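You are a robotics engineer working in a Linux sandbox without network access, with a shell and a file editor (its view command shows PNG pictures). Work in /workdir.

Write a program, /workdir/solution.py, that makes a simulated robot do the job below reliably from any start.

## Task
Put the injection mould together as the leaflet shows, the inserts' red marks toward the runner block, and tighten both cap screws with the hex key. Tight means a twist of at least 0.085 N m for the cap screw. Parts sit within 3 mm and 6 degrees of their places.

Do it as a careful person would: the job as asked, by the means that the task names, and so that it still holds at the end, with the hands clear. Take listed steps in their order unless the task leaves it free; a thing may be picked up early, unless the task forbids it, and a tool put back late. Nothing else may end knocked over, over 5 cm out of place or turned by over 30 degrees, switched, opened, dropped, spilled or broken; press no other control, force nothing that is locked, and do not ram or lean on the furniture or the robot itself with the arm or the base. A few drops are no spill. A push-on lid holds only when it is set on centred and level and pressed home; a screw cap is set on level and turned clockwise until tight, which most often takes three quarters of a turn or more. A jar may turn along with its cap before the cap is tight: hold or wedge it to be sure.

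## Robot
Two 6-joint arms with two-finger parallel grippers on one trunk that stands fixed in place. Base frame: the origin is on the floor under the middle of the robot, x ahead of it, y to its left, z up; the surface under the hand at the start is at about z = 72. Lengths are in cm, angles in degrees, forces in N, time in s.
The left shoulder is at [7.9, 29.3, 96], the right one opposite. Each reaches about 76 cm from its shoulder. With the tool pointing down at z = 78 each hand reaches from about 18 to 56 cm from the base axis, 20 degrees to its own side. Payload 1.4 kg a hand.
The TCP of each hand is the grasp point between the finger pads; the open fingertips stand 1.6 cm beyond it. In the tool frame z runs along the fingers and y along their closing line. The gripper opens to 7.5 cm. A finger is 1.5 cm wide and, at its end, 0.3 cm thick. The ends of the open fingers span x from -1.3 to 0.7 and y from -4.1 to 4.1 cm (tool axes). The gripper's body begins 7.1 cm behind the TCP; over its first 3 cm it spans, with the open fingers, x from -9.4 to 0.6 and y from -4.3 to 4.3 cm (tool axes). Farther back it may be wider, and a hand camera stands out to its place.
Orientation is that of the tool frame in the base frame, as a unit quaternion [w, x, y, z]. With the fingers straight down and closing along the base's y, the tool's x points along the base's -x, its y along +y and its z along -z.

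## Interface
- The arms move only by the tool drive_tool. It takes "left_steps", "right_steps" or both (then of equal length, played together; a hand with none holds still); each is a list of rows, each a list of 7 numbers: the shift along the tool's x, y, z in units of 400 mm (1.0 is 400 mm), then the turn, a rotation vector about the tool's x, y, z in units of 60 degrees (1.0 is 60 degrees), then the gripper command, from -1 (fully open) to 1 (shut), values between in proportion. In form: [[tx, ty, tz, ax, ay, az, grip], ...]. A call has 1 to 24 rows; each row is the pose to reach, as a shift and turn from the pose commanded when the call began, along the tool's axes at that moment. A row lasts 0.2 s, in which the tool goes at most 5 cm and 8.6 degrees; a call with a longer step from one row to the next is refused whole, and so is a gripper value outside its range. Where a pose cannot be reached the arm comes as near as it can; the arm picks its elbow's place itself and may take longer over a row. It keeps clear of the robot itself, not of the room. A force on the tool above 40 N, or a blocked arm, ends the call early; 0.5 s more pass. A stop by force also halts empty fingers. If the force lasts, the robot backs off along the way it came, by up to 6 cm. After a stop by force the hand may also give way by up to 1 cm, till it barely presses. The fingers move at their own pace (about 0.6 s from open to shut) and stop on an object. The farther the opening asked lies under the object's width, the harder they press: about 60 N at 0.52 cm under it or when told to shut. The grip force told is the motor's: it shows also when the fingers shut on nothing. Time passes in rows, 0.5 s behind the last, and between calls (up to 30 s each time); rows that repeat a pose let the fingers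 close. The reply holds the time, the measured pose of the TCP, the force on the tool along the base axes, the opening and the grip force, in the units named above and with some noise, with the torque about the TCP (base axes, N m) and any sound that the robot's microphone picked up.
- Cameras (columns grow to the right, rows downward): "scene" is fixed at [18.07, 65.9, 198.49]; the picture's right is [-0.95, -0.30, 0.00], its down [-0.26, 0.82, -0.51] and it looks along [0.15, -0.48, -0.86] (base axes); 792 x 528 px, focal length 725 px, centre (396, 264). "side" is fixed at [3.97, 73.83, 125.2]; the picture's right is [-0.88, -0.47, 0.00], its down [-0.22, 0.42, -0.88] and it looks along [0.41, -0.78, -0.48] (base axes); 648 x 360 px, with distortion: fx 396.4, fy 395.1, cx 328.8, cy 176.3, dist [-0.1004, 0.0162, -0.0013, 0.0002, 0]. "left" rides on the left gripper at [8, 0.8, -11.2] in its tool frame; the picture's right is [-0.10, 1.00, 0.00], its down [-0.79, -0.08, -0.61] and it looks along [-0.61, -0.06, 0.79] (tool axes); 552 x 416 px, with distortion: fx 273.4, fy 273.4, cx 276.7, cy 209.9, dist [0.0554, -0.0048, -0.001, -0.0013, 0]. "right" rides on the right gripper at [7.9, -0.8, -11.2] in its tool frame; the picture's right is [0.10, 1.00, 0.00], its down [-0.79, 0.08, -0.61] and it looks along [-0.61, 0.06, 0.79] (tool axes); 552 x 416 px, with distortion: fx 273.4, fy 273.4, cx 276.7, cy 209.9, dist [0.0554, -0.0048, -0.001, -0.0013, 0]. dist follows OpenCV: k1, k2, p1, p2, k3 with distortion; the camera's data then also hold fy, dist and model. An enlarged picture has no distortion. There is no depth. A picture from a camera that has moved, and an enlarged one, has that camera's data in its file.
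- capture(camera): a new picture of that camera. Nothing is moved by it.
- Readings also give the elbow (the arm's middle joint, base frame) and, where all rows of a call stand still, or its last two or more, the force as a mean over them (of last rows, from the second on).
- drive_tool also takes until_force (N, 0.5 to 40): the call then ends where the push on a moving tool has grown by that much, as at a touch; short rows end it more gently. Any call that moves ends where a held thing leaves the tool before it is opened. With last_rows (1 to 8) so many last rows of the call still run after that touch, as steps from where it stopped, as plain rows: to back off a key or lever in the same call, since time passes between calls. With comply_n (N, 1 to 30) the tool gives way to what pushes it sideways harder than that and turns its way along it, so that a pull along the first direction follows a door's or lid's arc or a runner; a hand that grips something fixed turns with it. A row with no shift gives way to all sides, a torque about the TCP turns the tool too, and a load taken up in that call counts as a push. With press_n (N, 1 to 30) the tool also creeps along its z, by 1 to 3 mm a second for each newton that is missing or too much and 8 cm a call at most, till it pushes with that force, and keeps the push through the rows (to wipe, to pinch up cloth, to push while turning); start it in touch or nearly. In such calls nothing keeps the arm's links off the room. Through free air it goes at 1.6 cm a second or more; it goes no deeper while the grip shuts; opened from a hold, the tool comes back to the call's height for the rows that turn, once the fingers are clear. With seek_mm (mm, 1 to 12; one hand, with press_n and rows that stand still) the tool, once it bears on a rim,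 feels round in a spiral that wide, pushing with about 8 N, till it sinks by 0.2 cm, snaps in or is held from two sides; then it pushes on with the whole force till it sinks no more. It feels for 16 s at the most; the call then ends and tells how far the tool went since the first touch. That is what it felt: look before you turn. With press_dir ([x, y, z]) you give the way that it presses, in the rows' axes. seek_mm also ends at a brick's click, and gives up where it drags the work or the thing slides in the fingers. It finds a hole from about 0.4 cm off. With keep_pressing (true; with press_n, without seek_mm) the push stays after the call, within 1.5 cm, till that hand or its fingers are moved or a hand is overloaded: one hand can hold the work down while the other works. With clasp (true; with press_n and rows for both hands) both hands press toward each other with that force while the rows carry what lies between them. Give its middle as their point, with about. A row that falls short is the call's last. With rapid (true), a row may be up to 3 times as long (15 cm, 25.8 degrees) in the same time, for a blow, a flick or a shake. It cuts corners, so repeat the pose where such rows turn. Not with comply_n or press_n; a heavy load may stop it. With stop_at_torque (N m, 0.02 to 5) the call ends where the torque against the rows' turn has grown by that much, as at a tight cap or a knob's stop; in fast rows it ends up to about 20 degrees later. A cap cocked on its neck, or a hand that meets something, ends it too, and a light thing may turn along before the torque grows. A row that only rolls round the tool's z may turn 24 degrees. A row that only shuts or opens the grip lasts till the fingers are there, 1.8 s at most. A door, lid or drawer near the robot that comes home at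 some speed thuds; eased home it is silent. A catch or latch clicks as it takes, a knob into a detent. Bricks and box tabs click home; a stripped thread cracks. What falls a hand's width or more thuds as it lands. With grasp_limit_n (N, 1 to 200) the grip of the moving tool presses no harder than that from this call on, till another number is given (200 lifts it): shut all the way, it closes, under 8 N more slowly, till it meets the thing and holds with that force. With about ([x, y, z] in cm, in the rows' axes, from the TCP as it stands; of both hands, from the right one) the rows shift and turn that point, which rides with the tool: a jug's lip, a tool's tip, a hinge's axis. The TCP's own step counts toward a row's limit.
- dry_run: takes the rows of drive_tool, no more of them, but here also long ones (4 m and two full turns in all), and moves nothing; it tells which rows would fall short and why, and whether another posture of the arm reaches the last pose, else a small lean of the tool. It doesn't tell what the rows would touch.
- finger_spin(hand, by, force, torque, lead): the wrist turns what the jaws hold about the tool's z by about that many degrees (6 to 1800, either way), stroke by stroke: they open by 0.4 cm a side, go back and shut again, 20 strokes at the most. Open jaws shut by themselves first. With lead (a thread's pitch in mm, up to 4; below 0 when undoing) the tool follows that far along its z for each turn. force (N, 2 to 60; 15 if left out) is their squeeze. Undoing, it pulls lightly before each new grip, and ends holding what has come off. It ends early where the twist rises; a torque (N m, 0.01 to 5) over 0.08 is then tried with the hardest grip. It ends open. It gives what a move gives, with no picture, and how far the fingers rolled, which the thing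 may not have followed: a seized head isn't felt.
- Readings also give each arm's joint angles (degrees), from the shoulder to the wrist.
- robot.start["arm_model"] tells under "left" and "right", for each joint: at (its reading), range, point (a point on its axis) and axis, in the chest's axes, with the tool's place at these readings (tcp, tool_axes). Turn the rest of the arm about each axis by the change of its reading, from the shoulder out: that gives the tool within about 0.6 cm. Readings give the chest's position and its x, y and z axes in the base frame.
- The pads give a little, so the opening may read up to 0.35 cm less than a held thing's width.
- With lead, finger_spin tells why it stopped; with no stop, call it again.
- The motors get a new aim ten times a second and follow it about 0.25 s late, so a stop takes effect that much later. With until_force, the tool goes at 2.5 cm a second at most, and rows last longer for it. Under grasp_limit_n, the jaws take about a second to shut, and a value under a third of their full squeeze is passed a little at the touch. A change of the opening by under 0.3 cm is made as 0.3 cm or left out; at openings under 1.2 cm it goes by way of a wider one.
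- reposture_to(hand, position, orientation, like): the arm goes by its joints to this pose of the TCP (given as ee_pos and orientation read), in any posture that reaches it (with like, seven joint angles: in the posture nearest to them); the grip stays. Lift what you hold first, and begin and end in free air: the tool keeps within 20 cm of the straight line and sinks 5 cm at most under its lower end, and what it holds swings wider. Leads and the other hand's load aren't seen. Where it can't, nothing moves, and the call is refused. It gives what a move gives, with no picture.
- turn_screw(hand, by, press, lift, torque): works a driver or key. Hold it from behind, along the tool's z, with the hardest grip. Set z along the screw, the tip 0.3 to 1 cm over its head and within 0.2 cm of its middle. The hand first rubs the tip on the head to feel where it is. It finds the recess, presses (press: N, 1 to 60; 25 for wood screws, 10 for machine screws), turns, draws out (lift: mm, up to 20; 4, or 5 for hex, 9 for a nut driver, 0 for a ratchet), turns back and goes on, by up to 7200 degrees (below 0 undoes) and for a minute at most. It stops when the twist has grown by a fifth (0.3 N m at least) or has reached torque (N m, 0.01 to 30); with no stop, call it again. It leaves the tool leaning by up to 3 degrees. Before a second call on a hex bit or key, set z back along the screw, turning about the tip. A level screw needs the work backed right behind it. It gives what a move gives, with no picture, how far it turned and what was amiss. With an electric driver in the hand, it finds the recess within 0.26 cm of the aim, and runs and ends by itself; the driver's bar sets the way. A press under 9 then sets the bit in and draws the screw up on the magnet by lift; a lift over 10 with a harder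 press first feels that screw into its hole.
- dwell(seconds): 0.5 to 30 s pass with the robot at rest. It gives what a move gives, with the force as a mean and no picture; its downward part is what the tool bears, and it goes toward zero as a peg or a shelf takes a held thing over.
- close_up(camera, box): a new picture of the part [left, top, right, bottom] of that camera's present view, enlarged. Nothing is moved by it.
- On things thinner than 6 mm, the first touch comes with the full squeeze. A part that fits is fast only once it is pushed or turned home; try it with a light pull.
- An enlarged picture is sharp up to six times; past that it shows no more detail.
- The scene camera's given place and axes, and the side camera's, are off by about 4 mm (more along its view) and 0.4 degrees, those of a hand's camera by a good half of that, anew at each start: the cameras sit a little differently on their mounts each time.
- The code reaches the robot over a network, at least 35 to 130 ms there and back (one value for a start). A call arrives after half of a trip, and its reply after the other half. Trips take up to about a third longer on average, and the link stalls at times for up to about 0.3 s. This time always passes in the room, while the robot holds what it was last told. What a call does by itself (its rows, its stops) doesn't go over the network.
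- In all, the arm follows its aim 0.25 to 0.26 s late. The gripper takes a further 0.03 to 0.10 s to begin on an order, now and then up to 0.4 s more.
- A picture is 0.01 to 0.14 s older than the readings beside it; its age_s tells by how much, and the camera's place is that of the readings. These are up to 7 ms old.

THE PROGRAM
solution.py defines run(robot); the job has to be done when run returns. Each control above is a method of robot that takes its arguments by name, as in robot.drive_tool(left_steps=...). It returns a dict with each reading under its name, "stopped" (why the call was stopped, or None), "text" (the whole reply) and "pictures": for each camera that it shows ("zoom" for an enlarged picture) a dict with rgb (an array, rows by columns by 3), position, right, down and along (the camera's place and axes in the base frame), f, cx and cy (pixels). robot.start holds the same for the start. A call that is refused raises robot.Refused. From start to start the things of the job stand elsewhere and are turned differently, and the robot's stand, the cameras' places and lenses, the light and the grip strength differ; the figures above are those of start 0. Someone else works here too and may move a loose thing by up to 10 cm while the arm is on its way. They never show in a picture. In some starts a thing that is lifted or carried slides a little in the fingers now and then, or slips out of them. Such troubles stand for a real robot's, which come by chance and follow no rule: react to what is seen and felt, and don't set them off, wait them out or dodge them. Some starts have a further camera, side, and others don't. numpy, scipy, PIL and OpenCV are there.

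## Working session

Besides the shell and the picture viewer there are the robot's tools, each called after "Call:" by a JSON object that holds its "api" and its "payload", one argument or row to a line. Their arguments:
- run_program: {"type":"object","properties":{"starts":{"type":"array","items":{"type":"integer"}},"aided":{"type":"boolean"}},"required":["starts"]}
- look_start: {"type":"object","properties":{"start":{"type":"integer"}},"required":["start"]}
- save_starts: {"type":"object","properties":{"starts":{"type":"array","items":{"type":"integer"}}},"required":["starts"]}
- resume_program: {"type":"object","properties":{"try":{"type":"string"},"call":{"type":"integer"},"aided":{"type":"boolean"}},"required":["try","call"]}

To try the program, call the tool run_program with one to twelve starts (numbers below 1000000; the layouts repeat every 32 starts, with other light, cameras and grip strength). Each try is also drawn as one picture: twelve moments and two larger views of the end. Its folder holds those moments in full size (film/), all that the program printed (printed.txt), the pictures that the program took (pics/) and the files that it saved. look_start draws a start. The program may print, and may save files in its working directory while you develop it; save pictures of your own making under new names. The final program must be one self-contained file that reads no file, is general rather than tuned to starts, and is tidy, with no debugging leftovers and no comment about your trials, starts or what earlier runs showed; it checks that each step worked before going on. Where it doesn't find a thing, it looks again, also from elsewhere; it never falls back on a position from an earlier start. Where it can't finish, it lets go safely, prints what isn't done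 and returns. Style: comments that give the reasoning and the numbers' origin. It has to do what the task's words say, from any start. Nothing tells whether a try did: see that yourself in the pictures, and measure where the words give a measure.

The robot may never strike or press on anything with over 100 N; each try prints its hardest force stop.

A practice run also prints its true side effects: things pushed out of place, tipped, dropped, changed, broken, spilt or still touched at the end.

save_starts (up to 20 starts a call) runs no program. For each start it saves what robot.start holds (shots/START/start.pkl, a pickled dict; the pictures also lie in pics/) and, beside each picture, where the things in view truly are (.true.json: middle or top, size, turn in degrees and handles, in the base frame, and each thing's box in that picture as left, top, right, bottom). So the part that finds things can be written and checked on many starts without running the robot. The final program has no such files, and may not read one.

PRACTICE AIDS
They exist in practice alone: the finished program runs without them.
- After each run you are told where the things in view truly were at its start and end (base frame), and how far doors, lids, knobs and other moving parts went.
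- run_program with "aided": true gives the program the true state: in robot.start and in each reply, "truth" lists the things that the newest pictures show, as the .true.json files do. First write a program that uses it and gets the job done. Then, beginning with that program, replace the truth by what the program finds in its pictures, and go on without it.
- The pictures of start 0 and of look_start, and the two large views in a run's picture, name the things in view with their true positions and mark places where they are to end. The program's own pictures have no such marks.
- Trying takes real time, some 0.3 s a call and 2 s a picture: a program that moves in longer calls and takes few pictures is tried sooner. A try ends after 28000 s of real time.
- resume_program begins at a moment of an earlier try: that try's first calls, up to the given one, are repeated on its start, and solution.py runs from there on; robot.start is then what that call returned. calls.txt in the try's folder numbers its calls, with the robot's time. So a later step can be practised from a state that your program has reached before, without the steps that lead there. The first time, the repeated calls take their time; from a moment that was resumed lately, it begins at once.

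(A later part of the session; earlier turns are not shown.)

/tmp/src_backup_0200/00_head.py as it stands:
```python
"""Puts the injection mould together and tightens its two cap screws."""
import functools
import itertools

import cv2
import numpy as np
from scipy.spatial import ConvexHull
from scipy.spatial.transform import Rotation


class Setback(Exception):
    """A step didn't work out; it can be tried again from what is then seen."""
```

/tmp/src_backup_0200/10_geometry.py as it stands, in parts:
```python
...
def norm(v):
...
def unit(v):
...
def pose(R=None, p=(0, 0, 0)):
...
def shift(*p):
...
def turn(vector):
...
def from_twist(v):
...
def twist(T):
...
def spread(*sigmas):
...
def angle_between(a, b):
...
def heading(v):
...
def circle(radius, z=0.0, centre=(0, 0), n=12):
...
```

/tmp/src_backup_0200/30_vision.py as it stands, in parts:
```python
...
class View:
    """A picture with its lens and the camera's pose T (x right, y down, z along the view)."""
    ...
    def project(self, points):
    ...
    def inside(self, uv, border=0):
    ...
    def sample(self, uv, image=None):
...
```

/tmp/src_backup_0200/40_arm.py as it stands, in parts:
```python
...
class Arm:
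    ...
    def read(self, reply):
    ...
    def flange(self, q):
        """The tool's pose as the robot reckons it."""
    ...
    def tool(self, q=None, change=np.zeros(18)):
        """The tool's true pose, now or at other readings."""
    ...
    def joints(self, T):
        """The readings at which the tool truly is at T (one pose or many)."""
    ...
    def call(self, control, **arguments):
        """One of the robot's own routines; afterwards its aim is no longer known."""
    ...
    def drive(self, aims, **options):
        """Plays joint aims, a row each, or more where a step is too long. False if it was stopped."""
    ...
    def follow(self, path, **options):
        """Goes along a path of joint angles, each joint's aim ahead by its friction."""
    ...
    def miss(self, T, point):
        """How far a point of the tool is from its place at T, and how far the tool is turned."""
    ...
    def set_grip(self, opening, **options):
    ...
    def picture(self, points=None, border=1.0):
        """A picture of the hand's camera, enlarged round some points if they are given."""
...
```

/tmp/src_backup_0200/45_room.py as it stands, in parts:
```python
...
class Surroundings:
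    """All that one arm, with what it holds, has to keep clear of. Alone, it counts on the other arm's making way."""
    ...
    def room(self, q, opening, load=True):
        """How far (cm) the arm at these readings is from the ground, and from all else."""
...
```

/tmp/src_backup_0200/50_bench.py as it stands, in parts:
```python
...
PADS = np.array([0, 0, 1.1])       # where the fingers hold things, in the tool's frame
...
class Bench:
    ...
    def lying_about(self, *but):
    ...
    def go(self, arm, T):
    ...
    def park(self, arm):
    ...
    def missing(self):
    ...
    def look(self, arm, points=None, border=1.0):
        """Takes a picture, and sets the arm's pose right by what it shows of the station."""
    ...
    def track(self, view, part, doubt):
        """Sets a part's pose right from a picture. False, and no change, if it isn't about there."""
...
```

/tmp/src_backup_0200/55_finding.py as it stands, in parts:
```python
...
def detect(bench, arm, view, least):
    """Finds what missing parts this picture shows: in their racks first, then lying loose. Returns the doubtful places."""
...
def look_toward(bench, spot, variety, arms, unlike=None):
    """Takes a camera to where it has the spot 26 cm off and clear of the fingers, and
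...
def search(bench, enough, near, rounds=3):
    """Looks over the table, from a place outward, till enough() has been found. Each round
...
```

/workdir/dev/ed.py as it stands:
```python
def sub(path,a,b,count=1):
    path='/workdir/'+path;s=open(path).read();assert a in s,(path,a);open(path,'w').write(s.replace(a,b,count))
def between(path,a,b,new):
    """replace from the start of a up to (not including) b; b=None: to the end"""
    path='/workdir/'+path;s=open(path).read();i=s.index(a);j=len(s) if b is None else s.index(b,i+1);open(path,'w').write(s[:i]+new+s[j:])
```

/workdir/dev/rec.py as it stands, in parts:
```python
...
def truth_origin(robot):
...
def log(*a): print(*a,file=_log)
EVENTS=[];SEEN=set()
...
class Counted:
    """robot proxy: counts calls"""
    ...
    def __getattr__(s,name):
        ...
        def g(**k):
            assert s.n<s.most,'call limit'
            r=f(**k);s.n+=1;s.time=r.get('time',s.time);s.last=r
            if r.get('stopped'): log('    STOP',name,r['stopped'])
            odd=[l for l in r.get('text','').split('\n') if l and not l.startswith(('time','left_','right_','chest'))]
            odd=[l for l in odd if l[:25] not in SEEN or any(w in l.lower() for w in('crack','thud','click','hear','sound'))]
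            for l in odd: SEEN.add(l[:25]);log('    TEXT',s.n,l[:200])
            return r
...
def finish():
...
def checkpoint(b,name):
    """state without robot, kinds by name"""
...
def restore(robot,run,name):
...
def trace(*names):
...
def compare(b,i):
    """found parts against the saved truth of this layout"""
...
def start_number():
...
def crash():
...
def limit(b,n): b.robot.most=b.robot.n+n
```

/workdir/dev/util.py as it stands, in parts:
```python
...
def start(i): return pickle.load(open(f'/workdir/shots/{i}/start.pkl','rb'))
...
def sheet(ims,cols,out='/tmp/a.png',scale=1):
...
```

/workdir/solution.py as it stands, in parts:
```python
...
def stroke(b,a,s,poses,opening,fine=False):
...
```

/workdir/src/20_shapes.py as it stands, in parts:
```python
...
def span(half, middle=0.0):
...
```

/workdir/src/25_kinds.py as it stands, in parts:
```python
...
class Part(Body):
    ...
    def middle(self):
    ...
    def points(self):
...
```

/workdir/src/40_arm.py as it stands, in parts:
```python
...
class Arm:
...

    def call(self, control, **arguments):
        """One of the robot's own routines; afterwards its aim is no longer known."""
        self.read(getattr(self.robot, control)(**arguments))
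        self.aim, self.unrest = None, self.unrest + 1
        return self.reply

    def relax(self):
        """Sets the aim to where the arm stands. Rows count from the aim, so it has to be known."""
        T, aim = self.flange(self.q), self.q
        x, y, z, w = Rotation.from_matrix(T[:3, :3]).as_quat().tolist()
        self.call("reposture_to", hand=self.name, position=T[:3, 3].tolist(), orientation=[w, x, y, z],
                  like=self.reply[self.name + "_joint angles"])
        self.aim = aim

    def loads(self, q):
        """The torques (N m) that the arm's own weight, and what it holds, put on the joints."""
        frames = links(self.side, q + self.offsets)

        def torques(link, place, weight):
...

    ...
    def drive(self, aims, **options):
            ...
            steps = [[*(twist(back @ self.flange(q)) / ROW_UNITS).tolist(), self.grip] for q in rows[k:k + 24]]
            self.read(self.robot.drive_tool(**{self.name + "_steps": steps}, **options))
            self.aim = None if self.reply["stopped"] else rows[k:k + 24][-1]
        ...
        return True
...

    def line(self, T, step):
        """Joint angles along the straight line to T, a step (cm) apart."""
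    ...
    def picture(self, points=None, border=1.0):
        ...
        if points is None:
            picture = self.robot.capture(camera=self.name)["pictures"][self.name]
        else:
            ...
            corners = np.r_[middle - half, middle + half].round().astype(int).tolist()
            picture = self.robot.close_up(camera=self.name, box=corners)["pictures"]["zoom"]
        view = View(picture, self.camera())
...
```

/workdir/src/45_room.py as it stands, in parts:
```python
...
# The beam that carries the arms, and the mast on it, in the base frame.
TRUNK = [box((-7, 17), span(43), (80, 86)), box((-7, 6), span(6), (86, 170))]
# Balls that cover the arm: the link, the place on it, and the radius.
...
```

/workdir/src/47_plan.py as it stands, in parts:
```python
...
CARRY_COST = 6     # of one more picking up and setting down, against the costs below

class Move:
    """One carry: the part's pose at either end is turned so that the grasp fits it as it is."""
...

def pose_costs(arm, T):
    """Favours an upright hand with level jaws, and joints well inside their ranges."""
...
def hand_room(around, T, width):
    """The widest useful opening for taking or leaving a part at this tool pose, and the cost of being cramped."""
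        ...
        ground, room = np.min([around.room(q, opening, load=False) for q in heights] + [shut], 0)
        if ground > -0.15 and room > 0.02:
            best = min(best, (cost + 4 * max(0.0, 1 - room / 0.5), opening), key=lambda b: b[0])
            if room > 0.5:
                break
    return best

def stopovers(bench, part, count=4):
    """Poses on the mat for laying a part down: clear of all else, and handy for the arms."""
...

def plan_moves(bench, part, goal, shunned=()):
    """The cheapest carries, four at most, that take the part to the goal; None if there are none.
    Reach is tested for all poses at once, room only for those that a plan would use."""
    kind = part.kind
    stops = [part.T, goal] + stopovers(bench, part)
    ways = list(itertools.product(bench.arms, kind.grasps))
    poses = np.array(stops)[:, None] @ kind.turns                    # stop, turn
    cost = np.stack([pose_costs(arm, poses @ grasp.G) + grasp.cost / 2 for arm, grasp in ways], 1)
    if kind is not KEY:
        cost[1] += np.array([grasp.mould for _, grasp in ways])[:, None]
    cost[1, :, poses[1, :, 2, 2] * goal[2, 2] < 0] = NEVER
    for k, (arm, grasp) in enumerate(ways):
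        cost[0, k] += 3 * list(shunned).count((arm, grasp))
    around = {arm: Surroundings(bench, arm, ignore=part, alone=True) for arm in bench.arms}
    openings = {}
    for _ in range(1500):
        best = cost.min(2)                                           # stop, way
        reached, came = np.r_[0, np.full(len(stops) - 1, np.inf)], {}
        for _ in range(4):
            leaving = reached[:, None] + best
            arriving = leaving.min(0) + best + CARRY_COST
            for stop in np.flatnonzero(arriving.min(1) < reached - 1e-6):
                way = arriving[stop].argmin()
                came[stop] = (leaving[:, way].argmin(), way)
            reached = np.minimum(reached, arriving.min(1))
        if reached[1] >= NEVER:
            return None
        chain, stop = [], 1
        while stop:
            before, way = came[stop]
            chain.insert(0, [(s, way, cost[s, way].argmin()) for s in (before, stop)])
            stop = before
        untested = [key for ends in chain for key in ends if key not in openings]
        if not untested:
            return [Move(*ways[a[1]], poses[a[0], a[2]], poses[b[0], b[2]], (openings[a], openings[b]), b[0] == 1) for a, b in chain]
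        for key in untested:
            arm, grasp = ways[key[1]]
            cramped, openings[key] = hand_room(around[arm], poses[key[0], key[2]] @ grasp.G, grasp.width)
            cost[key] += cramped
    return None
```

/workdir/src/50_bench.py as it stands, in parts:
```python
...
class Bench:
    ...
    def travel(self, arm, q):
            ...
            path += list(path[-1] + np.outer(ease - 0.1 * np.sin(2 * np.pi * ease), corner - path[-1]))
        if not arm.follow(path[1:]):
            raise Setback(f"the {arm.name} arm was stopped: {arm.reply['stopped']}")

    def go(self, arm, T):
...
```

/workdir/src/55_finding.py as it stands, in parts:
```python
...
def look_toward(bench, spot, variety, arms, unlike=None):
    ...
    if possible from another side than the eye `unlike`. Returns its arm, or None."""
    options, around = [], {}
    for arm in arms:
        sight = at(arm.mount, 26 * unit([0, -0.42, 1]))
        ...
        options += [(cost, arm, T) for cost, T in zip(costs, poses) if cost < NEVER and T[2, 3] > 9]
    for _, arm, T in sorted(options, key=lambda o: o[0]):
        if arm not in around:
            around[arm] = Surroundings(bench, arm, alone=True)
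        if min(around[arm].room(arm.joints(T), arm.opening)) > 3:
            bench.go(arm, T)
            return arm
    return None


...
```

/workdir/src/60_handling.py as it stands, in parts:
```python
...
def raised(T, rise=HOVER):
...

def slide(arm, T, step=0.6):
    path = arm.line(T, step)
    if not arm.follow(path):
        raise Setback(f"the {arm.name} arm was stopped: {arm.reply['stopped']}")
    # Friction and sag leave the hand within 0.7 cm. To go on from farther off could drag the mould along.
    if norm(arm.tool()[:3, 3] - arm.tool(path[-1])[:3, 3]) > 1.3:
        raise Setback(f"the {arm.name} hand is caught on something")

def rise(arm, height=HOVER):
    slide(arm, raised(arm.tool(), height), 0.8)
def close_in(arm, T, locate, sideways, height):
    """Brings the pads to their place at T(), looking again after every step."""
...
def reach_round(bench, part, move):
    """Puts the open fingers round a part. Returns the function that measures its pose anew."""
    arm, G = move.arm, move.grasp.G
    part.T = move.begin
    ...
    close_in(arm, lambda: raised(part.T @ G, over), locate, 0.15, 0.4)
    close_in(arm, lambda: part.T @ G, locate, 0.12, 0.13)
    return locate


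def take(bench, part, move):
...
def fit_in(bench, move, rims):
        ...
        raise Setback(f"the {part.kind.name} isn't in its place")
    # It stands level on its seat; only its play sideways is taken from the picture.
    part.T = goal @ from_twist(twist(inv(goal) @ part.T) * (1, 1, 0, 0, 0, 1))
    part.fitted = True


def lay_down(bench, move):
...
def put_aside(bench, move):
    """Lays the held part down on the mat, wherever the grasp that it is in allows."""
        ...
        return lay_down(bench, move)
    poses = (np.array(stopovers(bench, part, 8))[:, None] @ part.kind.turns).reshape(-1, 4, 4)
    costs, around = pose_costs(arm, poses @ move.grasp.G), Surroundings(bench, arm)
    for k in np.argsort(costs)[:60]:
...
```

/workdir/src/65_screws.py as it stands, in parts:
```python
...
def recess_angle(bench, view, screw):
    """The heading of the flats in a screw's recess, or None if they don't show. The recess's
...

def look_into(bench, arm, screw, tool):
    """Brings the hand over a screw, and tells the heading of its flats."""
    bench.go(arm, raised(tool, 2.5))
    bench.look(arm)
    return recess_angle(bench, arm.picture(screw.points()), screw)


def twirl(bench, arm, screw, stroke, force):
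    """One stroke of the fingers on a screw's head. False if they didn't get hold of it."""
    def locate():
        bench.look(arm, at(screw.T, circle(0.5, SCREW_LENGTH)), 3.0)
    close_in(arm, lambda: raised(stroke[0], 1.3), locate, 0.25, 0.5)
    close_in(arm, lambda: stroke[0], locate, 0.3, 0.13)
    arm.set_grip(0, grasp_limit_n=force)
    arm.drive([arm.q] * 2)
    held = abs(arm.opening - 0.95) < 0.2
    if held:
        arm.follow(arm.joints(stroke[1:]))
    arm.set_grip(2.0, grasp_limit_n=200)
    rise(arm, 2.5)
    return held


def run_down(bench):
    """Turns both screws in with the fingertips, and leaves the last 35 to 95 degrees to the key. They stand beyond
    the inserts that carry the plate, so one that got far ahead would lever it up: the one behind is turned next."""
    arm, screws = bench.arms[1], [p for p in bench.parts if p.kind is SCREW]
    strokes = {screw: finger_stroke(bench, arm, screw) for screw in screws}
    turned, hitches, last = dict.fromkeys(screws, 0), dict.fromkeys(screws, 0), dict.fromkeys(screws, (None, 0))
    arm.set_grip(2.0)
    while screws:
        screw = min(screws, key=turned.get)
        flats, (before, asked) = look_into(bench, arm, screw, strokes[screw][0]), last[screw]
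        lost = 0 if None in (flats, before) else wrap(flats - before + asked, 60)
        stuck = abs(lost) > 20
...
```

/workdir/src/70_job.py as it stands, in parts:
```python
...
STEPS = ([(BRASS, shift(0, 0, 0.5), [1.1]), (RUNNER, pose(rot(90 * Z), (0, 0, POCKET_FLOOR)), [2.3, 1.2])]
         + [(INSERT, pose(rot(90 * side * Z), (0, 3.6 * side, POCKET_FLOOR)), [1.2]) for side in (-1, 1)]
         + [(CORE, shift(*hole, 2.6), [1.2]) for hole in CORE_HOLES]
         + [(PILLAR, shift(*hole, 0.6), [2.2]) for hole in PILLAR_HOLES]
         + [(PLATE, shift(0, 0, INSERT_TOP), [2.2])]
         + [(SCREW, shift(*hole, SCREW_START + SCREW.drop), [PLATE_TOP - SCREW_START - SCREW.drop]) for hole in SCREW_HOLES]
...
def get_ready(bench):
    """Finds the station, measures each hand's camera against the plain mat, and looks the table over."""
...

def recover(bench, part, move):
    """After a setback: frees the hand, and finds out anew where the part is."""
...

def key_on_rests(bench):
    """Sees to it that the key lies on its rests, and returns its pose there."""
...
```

View /tmp/a.png

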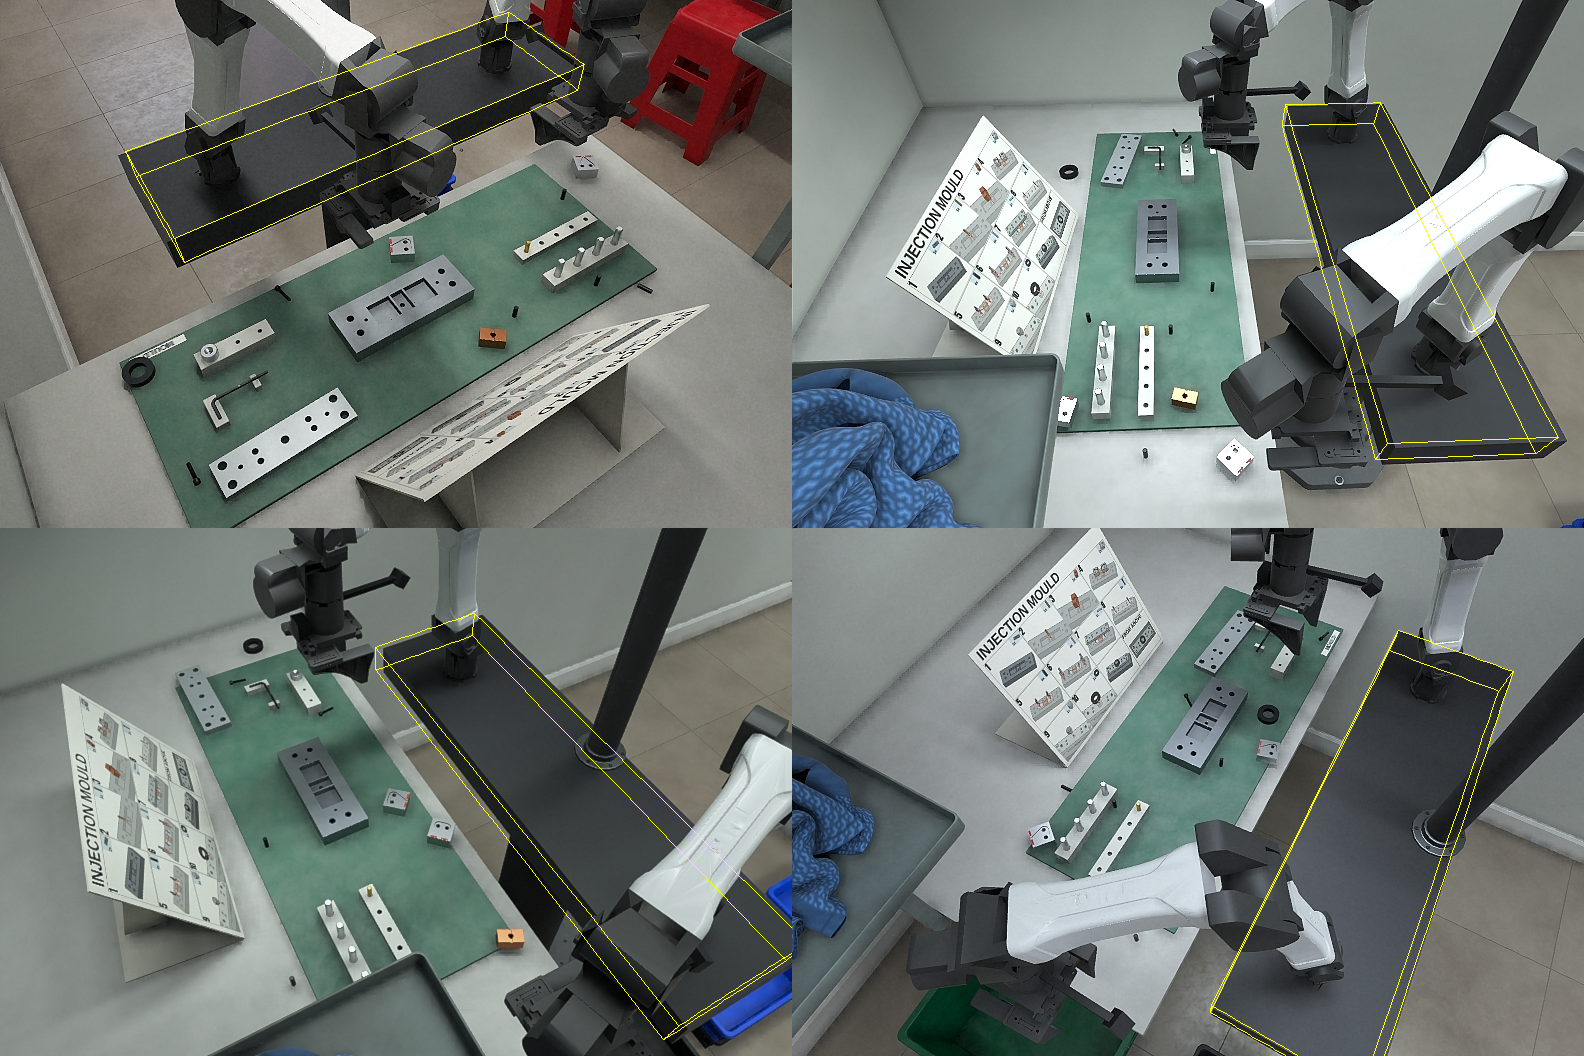

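```bash
cd /workdir && ./p - <<'E'
import sys;sys.path.insert(0,'dev')
from lib import *
Vs=[View(start(i)['pictures']['scene']) for i in range(32)]
G=[cv2.GaussianBlur(np.log(v.rgb.mean(2).astype(np.float32)+15),(0,0),1.0) for v in Vs]
def score(a,b):
    s=0
    for v,g in zip(Vs,G):
        P=np.linspace(a,b,40);uv=v.project(P);d=unit(uv[-1]-uv[0]);n=np.array([d[1],-d[0]]);ok=v.inside(uv,4)
        if ok.sum()>5:
            e=(v.sample((uv+1.2*n)[None],g)-v.sample((uv-1.2*n)[None],g))[0][ok];s+=min(abs(np.median(e)),.3)
    return s
xs=np.arange(11,19,.25);zs=np.arange(76,88,.25)
S=np.array([[score((x,-38,z),(x,38,z)) for x in xs] for z in zs])
from scipy.ndimage import maximum_filter
for k in np.argsort(-(S*(S==maximum_filter(S,5))).ravel())[:5]: i,j=np.unravel_index(k,S.shape);print('front',xs[j],zs[i],S[i,j])
for side in(-1,1):
    ys=side*np.arange(39,47,.25)
    S=np.array([[score((-4,y,z),(12,y,z)) for y in ys] for z in zs])
    for k in np.argsort(-(S*(S==maximum_filter(S,5))).ravel())[:3]: i,j=np.unravel_index(k,S.shape);print('end',ys[j],zs[i],S[i,j])
E
```

```text
front 16.5 80.0 3.5265567
front 18.5 87.75 3.0869365
front 16.25 86.0 2.9670763
front 12.25 76.0 2.8852031
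front 13.25 76.75 2.8679473
end -43.0 85.75 3.88758
end -43.75 85.25 3.8265085
end -45.0 84.25 3.3827758
end 44.25 85.5 1.8300674
end 43.5 83.75 1.4308903
end 45.25 84.75 1.3010112
```

```bash
cd /workdir && ls pics | head -30; ls runs | head -20; ls runs/001_start0/pics 2>/dev/null | head -40
```

```text
003_start7
004_start7
005_start2
006_start20
006_start7
007_start20
007_start7
008_start7
009_start10
009_start20
010_start0
010_start10
011_start23
011_start6
012_start10
012_start23
012_start6
012_start7
013_start0
013_start10
```

```bash
cd /workdir && ls runs | wc -l; ls -d runs/00*; for d in runs/003_start7 runs/004_start7 runs/005_start2; do ls $d/pics | head -30 | tr '\n' ' '; echo; done; du -sh runs; df -h /workdir | tail -1
```

```text
60
runs/003_start7
runs/004_start7
runs/005_start2
runs/006_start20
runs/006_start7
runs/007_start20
runs/007_start7
runs/008_start7
runs/009_start10
runs/009_start20
000_left.json 000_left.png 000_right.json 000_right.png 000_scene.json 000_scene.png 000_side.json 000_side.png 
000_left.json 000_left.png 000_right.json 000_right.png 000_scene.json 000_scene.png 000_side.json 000_side.png 001_zoom.json 001_zoom.png 002_zoom.json 002_zoom.png 003_zoom.json 003_zoom.png 004_zoom.json 004_zoom.png 005_zoom.json 005_zoom.png 006_zoom.json 006_zoom.png 007_zoom.json 007_zoom.png 008_zoom.json 008_zoom.png 009_zoom.json 009_zoom.png 010_zoom.json 010_zoom.png 011_zoom.json 011_zoom.png 
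000_left.json 000_left.png 000_right.json 000_right.png 000_scene.json 000_scene.png 000_side.json 000_side.png 005_right.json 005_right.png 006_zoom.json 006_zoom.png 008_right.json 008_right.png 009_zoom.json 009_zoom.png 011_right.json 011_right.png 013_zoom.json 013_zoom.png 015_left.json 015_left.png 016_zoom.json 016_zoom.png 017_scene.json 017_scene.png 018_zoom.json 018_zoom.png 
2.5G	runs
/dev/vda        252G  4.1G   78G   6% /
```

```bash
cd /workdir && ./p - <<'E'
import sys;sys.path.insert(0,'dev')
from lib import *
fs=sorted(glob.glob('runs/005_start2/pics/*zoom.png'))+sorted(glob.glob('runs/004_start7/pics/*zoom.png'))
sheet([cv2.resize(cv2.imread(f),(276,208)) for f in fs],6);print([f[5:] for f in fs])
E
```

```text
['005_start2/pics/006_zoom.png', '005_start2/pics/009_zoom.png', '005_start2/pics/013_zoom.png', '005_start2/pics/016_zoom.png', '005_start2/pics/018_zoom.png', '004_start7/pics/001_zoom.png', '004_start7/pics/002_zoom.png', '004_start7/pics/003_zoom.png', '004_start7/pics/004_zoom.png', '004_start7/pics/005_zoom.png', '004_start7/pics/006_zoom.png', '004_start7/pics/007_zoom.png', '004_start7/pics/008_zoom.png', '004_start7/pics/009_zoom.png', '004_start7/pics/010_zoom.png', '004_start7/pics/011_zoom.png', '004_start7/pics/012_zoom.png']
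```

View /tmp/a.png

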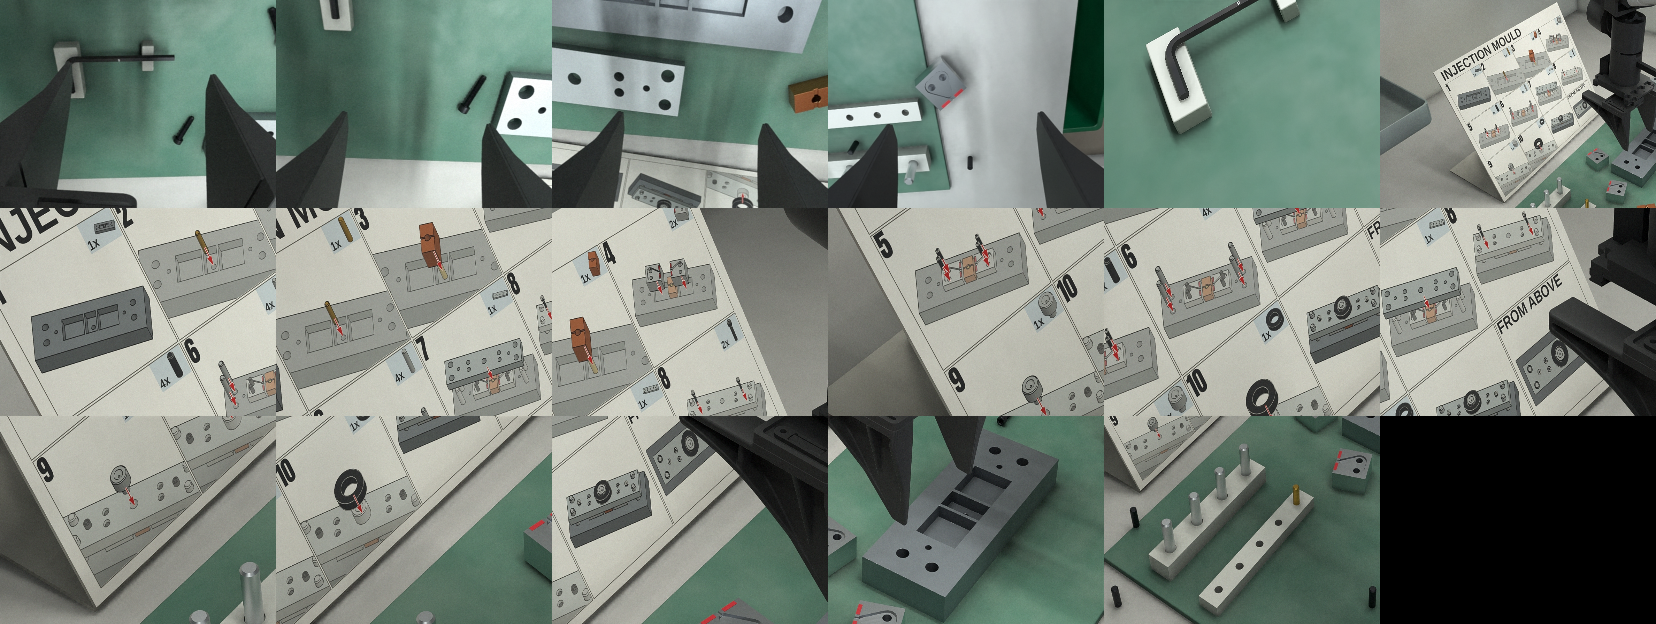

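```bash
cd /workdir && cp -r src /tmp/src_backup_0300 && ./p - <<'E'
import sys;sys.path.insert(0,'dev')
from ed import *
sub('src/00_head.py',"import itertools\n","import itertools\nfrom contextlib import suppress\n")
sub('src/45_room.py',"box((-7, 17), span(43), (80, 86))","box((-7, 16.6), span(43), (80, 86))")
f='src/47_plan.py'
between(f,"class Move:","def pose_costs",'''# Where the hand can't come square to a part, it may come askew: the closing jaws turn the part, or the soft wrist gives.
SKEW_COST = 15
SKEWS = ([pose(rot(7 * way), 0.2 * Z) for way in circle(1.0, n=4)] + [turn(angle * Z) for angle in (-15, 15)])


class Move:
    """One carry: the part's pose at either end is turned so that the grasp fits it as it is.
    The hand takes the part as if that lay at `seems`."""

    def __init__(self, arm, grasp, begin, end, opening, last, seems=None):
        self.arm, self.grasp, self.begin, self.end, self.opening, self.last = arm, grasp, begin, end, opening, last
        self.approach = grasp.G if seems is None else inv(begin) @ seems @ grasp.G


''')
sub(f,"""        if ground > -0.15 and room > 0.02:
            best = min(best, (cost + 4 * max(0.0, 1 - room / 0.5), opening), key=lambda b: b[0])
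            if room > 0.5:
                break
""","""        if ground > -0.35 and room > 0.02:      # a fingertip that meets the table only makes the grip shallower
            best = min(best, (cost + 4 * max(0.0, 1 - room / 0.5) + 60 * max(0.0, -0.15 - ground), opening), key=lambda b: b[0])
            if room > 0.5 and ground > -0.15:
                break
""")
between(f,"def plan_moves",None,'''def plan_moves(bench, part, goal, shunned=()):
    """The cheapest carries, four at most, that take the part to the goal; None if there are none.
    Reach is tested for all poses at once, room only for those that a plan would use."""
    kind = part.kind
    begins = [part.T] + [shift(part.middle()) @ skew @ shift(-part.middle()) @ part.T for skew in SKEWS]
    stops, end = begins + [goal] + stopovers(bench, part), len(begins)
    ways = list(itertools.product(bench.arms, kind.grasps))
    poses = np.array(stops)[:, None] @ kind.turns                    # stop, turn
    cost = np.stack([pose_costs(arm, poses @ grasp.G) + grasp.cost / 2 for arm, grasp in ways], 1)
    if kind is not KEY:
        cost[end] += np.array([grasp.mould for _, grasp in ways])[:, None]
    cost[end, :, poses[end, :, 2, 2] * goal[2, 2] < 0] = NEVER
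    cost[:end] += 3 * np.array([list(shunned).count(way) for way in ways])[:, None]
    cost[1:end] += SKEW_COST
    around = {arm: Surroundings(bench, arm, ignore=part, alone=True) for arm in bench.arms}
    openings = {}
    for _ in range(1500):
        best = cost.min(2)                                           # stop, way
        reached, came = np.where(np.arange(len(stops)) < end, 0, np.inf), {}
        for _ in range(4):
            leaving = reached[:, None] + best
            arriving = leaving.min(0) + best + CARRY_COST
            for stop in np.flatnonzero(arriving.min(1) < reached - 1e-6):
                way = arriving[stop].argmin()
                came[stop] = (leaving[:, way].argmin(), way)
            reached = np.minimum(reached, arriving.min(1))
        if reached[end] >= NEVER:
            return None
        chain, stop = [], end
        while stop >= end:
            before, way = came[stop]
            chain.insert(0, [(s, way, cost[s, way].argmin()) for s in (before, stop)])
            stop = before
        untested = [key for ends in chain for key in ends if key not in openings]
        if not untested:
            return [Move(*ways[a[1]], poses[a[0] * (a[0] >= end), a[2]], poses[b[0], b[2]], (openings[a], openings[b]),
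                         b[0] == end, poses[a[0], a[2]]) for a, b in chain]
        for key in untested:
            arm, grasp = ways[key[1]]
            cramped, openings[key] = hand_room(around[arm], poses[key[0], key[2]] @ grasp.G, grasp.width)
            cost[key] += cramped
    return None
''')
f='src/60_handling.py'
sub(f,'''Returns the function that measures its pose anew."""
    arm, G = move.arm, move.grasp.G''','''It is measured anew after every step of the hand."""
    arm, G = move.arm, move.approach''')
sub(f,"""0.12, 0.13)
    return locate
""","""0.12, 0.13)
""")
sub(f,"""    poses = (np.array(stopovers(bench, part, 8))[:, None] @ part.kind.turns).reshape(-1, 4, 4)
""","""    places = stopovers(bench, part, 8) + ([] if part.kind.homes else [move.begin])
    poses = (np.reshape(places, (-1, 1, 4, 4)) @ part.kind.turns).reshape(-1, 4, 4)
""")
f='src/40_arm.py'
between(f,"    def call(self, control","    def loads",'''    def call(self, control, **arguments):
        try:
            return getattr(self.robot, control)(**arguments)
        except self.robot.Refused as refusal:
            raise Setback(f"the robot refused {control}: {refusal}") from None

    def relax(self):
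        """Sets the aim to where the arm stands. Rows count from the aim, so it has to be known.
        Where that is refused, it is taken to be about there already, as it is after a stop."""
        T, self.aim, self.unrest = self.flange(self.q), self.q, self.unrest + 1
        x, y, z, w = Rotation.from_matrix(T[:3, :3]).as_quat().tolist()
        with suppress(Setback):
            self.read(self.call("reposture_to", hand=self.name, position=T[:3, 3].tolist(), orientation=[w, x, y, z],
                                like=self.reply[self.name + "_joint angles"]))

''')
sub(f,"self.read(self.robot.drive_tool(**{self.name + \"_steps\": steps}, **options))","self.read(self.call(\"drive_tool\", **{self.name + \"_steps\": steps}, **options))")
sub(f,"self.robot.capture(camera=self.name)","self.call(\"capture\", camera=self.name)")
sub(f,"self.robot.close_up(camera=self.name, box=corners)","self.call(\"close_up\", camera=self.name, box=corners)")
sub(f,"""    def line(self, T, step):""",'''    def arrive(self, path, within):
        """Follows a path, and makes sure that the hand got to within so many cm of its end."""
        if not self.follow(path):
            raise Setback(f"the {self.name} arm was stopped: {self.reply['stopped']}")
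        if norm(self.tool()[:3, 3] - self.tool(path[-1])[:3, 3]) > within:
            self.drive([self.q])
            raise Setback(f"the {self.name} arm is caught on something")

    def line(self, T, step):''')
between('src/60_handling.py',"def slide","def rise",'''def slide(arm, T, step=0.6):
    # Friction and sag leave the hand within 0.7 cm. To go on from farther off could drag the mould along.
    arm.arrive(arm.line(T, step), 1.3)


''')
sub('src/50_bench.py',"""        if not arm.follow(path[1:]):
            raise Setback(f"the {arm.name} arm was stopped: {arm.reply['stopped']}")
""","""        arm.arrive(path[1:], 2.5)
""")
f='src/55_finding.py'
sub(f,"""    for _, arm, T in sorted(options, key=lambda o: o[0]):
        if arm not in around:
            around[arm] = Surroundings(bench, arm, alone=True)
        if min(around[arm].room(arm.joints(T), arm.opening)) > 3:
            bench.go(arm, T)
            return arm
    return None
""","""    free = ((arm, T) for _, arm, T in sorted(options, key=lambda o: o[0]) if min(around[arm].room(arm.joints(T), arm.opening)) > 3)
    for arm, T in itertools.islice(free, 3):
        try:
            bench.go(arm, T)
            return arm
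        except Setback as setback:
            print(setback)
    return None
""")
sub(f,"    options, around = [], {}\n","    options, around = [], {arm: Surroundings(bench, arm, alone=True) for arm in arms}\n")
f='src/65_screws.py'
between(f,"def look_into","def run_down",'''def look_into(bench, arm, screw, tool):
    """Brings the hand over a screw, and tells the heading of its flats."""
    try:
        bench.go(arm, raised(tool, 2.5))
    except Setback as setback:
        print(setback)
        return None
    bench.look(arm)
    return recess_angle(bench, arm.picture(screw.points()), screw)


def twirl(bench, arm, screw, stroke, force):
    """One stroke of the fingers on a screw's head. False if they didn't get hold of it."""
    def locate():
        bench.look(arm, at(screw.T, circle(0.5, SCREW_LENGTH)), 3.0)
    held = False
    try:
        if norm(arm.miss(raised(stroke[0], 2.5), PADS)[:3]) > 2:
            return False
        close_in(arm, lambda: raised(stroke[0], 1.3), locate, 0.25, 0.5)
        close_in(arm, lambda: stroke[0], locate, 0.3, 0.13)
        arm.set_grip(0, grasp_limit_n=force)
        arm.drive([arm.q] * 2)
        held = abs(arm.opening - 0.95) < 0.2
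        if held:
            arm.follow(arm.joints(stroke[1:]))
    except Setback as setback:
        print(setback)
    arm.set_grip(2.0, grasp_limit_n=200)
    rise(arm, 2.5)
    return held


''')
f='src/70_job.py'
between(f,"def recover","def key_on_rests",'''def free_hand(bench, move):
    """Leaves the hand empty, open and clear. Tells whether it laid its part down in good order."""
    arm = move.arm
    if arm.held is not None:
        try:
            rise(arm)
            put_aside(bench, move)
            return True
        except Setback as setback:
            print(setback)
    with suppress(Setback):
        if arm.held is not None:      # it isn't let fall, but lowered till it touches
            arm.follow(arm.line(raised(arm.tool(), -15), 0.6), until_force=8)
    arm.held = None
    with suppress(Setback):
        arm.set_grip(max(move.opening))
        if min(Surroundings(bench, arm).room(arm.q, arm.opening)) < 2.5:
            rise(arm)
    return False


def recover(bench, part, move):
    """After a setback: frees the hand, and finds out anew where the part is."""
    if not free_hand(bench, move):
        near, part.T, part.lost = part.middle() * (1, 1, 0), None, True
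        detect(bench, move.arm, bench.look(move.arm), 0.76)
        search(bench, lambda: all(p.kind is not part.kind for p in bench.missing()), near)


def lies_at(part, goal):
    """Whether a part is at this pose, as closely as the task asks."""
    return any(norm(off[:3]) < 0.3 and norm(off[3:] * (1, 1, not part.kind.round)) < 6
               for off in map(twist, inv(goal) @ part.T @ part.kind.turns))


def bring(bench, kind, goal, finish):
    """Carries a part of this kind to the goal, by way of the mat if it needs another hand
    or grasp. finish(move) sets it down there. Returns the part."""
    def loose():
        return [p for p in bench.lying_about() if p.kind is kind and not p.fitted]
    shunned = []
    for _ in range(12):
        if not loose() and not search(bench, loose, goal[:3, 3]):
            raise Setback(f"no {kind.name} is to be found")
        plans = [(moves, p) for p in loose() for moves in [plan_moves(bench, p, goal, shunned)] if moves]
        if not plans:
            raise Setback(f"the {kind.name} is out of reach")
        (move, *_), part = min(plans, key=lambda plan: len(plan[0]))
        try:
            take(bench, part, move)
            if move.last:
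                finish(move)
                return part
            lay_down(bench, move)
            shunned = []
        except Setback as setback:
            print(setback)
            shunned.append((move.arm, move.grasp))
            recover(bench, part, move)
            for part in loose():      # it may have dropped in by itself
                if lies_at(part, raised(goal, -kind.drop)):
                    return part
    raise Setback(f"the {kind.name} couldn't be brought to its place")


def assemble(bench, kind, goal, rims):
    part = bring(bench, kind, goal, lambda move: fit_in(bench, move, rims))
    # It stands level on its seat; only its play sideways is taken from the pictures.
    goal = raised(goal, -kind.drop)
    off = min(map(twist, inv(goal) @ part.T @ kind.turns), key=norm)
    part.T, part.fitted = goal @ from_twist(off * (1, 1, 0, 0, 0, 1)), True


''')
sub('src/60_handling.py',"""    # It stands level on its seat; only its play sideways is taken from the picture.
    part.T = goal @ from_twist(twist(inv(goal) @ part.T) * (1, 1, 0, 0, 0, 1))
    part.fitted = True
""","")
open('src/70_job.py','a').write('''

def work_plan(bench):
    """The job's steps in their order: what each is called, what does it, and whether later ones depend on it."""
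    steps = [("looking the table over", lambda: get_ready(bench), True)]
    for step in STEPS:
        if step[0] is BUSH:
            steps.append(("running the cap screws down", lambda: run_down(bench), True))
        steps.append((f"fitting a {step[0].name}", functools.partial(assemble, bench, *step), True))
    steps += [("tightening a cap screw", functools.partial(tighten, bench, p), False) for p in bench.parts if p.kind is SCREW]
    return steps + [("laying the hex key on its rests", lambda: key_on_rests(bench), False)]


def work_through(bench, steps):
    undone, halted = [], False
    for name, step, needed in steps:
        try:
            if not halted:
                step()
                continue
        except Setback as setback:
            print(setback)
            halted = needed
        undone.append(name)
    for arm in bench.arms:
        with suppress(Setback):
            bench.park(arm)
    print("Not done: " + "; ".join(undone) if undone else "The mould is together, and both cap screws are tight.")


def run(robot):
    bench = Bench(robot)
    work_through(bench, work_plan(bench))
''')
E
grep -n "\.call(" src/*.py | cut -c1-140; ./p dev/t_plan.py 3 17 21 28 0 | cut -c1-250
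```

```text
src/40_arm.py:152:            self.read(self.call("reposture_to", hand=self.name, position=T[:3, 3].tolist(), orientation=[w, x, y, z],
src/40_arm.py:189:            self.read(self.call("drive_tool", **{self.name + "_steps": steps}, **options))
src/40_arm.py:263:            picture = self.call("capture", camera=self.name)["pictures"][self.name]
src/40_arm.py:271:            picture = self.call("close_up", camera=self.name, box=corners)["pictures"]["zoom"]
3 brass:r15 runner:r0 cavity:l0>r0 cavity:r0 core:l18>l50>r0 core:r12 core:l30 core:l0 guide:l0>r0 guide:l0 guide:l0>r0 guide:l0 mould:r0 cap:r20>r45 sprue:r0 locating:r0  3.5
17 brass:l12 runner:l30>r0 cavity:l30>r0 cavity:r0>r0 core:l0>r0 core:l30>r0 core:l44 core:l0 guide:l0>r0 guide:l0 guide:l0>r0 guide:l0 mould:r0 cap:r5>r45 sprue:r0 locating:r0  4.1
21 brass:l0>r0 runner:l0>r0 cavity:l0>r0 cavity:l30>r0 core:l30>r0 core:r0 core:l0>r15 core:l25 guide:l15>r0 guide:l12 guide:l12>r0 guide:l12 mould:r0 sprue:r0 locating:r51>r0  2.6
28 brass:r0 runner:l0>r0 cavity:r0 cavity:l0>r0 core:r12 core:l15>r0 core:r15 core:r0 guide:l0>r0 guide:l12 guide:r30 guide:l0 mould:r0 cap:r24>l5>r37 sprue:r0 locating:r0  3.8
0 brass:r15 runner:l15>r0 cavity:l0>r0 cavity:l15>r0 core:r0 core:l15 core:l30 core:l12 guide:l0>r0 guide:l0 guide:l0>r0 guide:l0 mould:r0 cap:r23>r37 sprue:r0 locating:r0  3.7
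```

```bash
cd /workdir && ./p - <<'E'
import sys;sys.path.insert(0,'dev')
from ed import *
f='src/70_job.py'
between(f,"def recover","def lies_at",'''def seen_in_mould(bench, part, goal):
    """Looks from another side whether a part is in its place after all, or has stuck on its way in."""
    arm = look_toward(bench, at(goal, part.kind.middle), 2.5, bench.arms)
    if arm is None or not bench.look(arm).located:
        return False
    part.T, points, fits = None, at(goal, part.kind.points), []
    view = bench.look(arm, np.r_[points, points + 2 * Z], 1.5)
    for height in (0, 0.6, 1.2, 1.8):
        part.T = raised(goal, height)
        if bench.track(view, part, spread(0.05, 0.05, 0.3, 2, 2, 2)) and part.match > 0.65:
            fits.append((part.match, part.T))
    if fits:
        part.T = max(fits, key=lambda f: f[0])[1]
    return bool(fits)


def recover(bench, part, move):
    """After a setback: frees the hand, and finds out anew where the part is."""
    if free_hand(bench, move):
        return
    near, goal = part.middle(), raised(move.end, -part.kind.drop)
    if move.last and norm(near - at(goal, part.kind.middle)) < 4 and seen_in_mould(bench, part, goal):
        return
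    part.T, part.lost = None, True
    detect(bench, move.arm, bench.look(move.arm), 0.76)
    search(bench, lambda: all(p.kind is not part.kind for p in bench.missing()), near * (1, 1, 0))


''')
sub(f,"""            for part in loose():      # it may have dropped in by itself
                if lies_at(part, raised(goal, -kind.drop)):
                    return part
""","""            if part.T is not None and lies_at(part, raised(goal, -kind.drop)):
                return part
""")
between(f,"def work_through","def run(",'''def work_through(bench, steps):
    undone = []
    while steps:
        name, step, needed = steps.pop(0)
        try:
            step()
        except Setback as setback:
            print(setback)
            undone.append(name)
            if needed:
                break
    for arm in bench.arms:
        with suppress(Setback):
            bench.park(arm)
    undone += [name for name, _, _ in steps]
    print("Not done: " + "; ".join(undone) if undone else "The mould is together, and both cap screws are tight.")


''')
open('dev/rec.py','a').write('''
def dev_run(robot,run=None,name=None,stop=None,most=4500):
    """the whole job with logs and checkpoints, or its rest from a checkpoint"""
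    b=restore(robot,run,name) if run else Bench(Counted(robot));limit(b,most);out=''
    if 'truth' in robot.start and not run: b.O=truth_origin(robot)
    def wrapped(k,step):
        def f():
            log('=== STEP',k,step[0],'t',b.robot.time,'call',b.robot.n,'cpu',round(time.process_time()));step[1]()
            if k==0: EVENTS.extend(compare(b,start_number()))
            checkpoint(b,str(k))
        return step[0],f,step[2]
    steps=[wrapped(k,s) for k,s in enumerate(work_plan(b))][int(name)+1 if run else 0:stop]
    try: work_through(b,steps)
    except Exception: out=crash()
    finally: finish();log('END t',b.robot.time,'cpu',time.process_time());print(out,[e[:70] for e in EVENTS[:8]+EVENTS[8:][-2:]],len(EVENTS))
_pm=lib.plan_moves
def _pm2(b,p,*a):
    m=_pm(b,p,*a);log('PLAN',p.kind.name,p.middle(),None if m is None else [(x.arm.name,p.kind.grasps.index(x.grasp),round(angle_between(-Z,(x.begin@x.approach)[:3,2])),x.opening,x.end[:3,3],'skew' if not np.allclose(x.approach,x.grasp.G) else '') for x in m]);return m
lib.plan_moves=_pm2
def _tr(r): return [(t['centre'],t['yaw']) for t in r.get('truth',[]) if t['name']=='cap screw']
_kt,_li=lib.key_thickness,lib.look_into
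def _kt2(b,a):
    w=_kt(b,a);T=a.held.T;log('KEY',round(heading(T[:3,0]),1),T[:3,3],'open',a.opening,'w %.3f'%w,(a.aim-a.q)[3:],_tr(b.robot.last));return w
def _li2(b,a,s,t):
    f=_li(b,a,s,t);log('FLATS',s.T[:3,3],f,_tr(b.robot.last));return f
lib.key_thickness,lib.look_into=_kt2,_li2
''')
sub('dev/rec.py',"if l and not l.startswith(('time','left_','right_','chest'))]","if l and not l.startswith(('time','left_','right_','chest')) and 'of its own' not in l]")
E
cat > solution.py <<'E'
import sys; sys.path.insert(0,'/workdir/dev')
import rec
rec.trace('take','lay_down','line_up','try_rim','press_down','recover','search','draw_key_out','seat','second_look','put_aside','seen_in_mould')
def run(robot): rec.dev_run(robot)
E
./p -c "
import sys;sys.path.insert(0,'.');import solution"; grep -n "GRIP\|def compare" dev/rec.py | head
```

```text
99:def compare(b,i):
```

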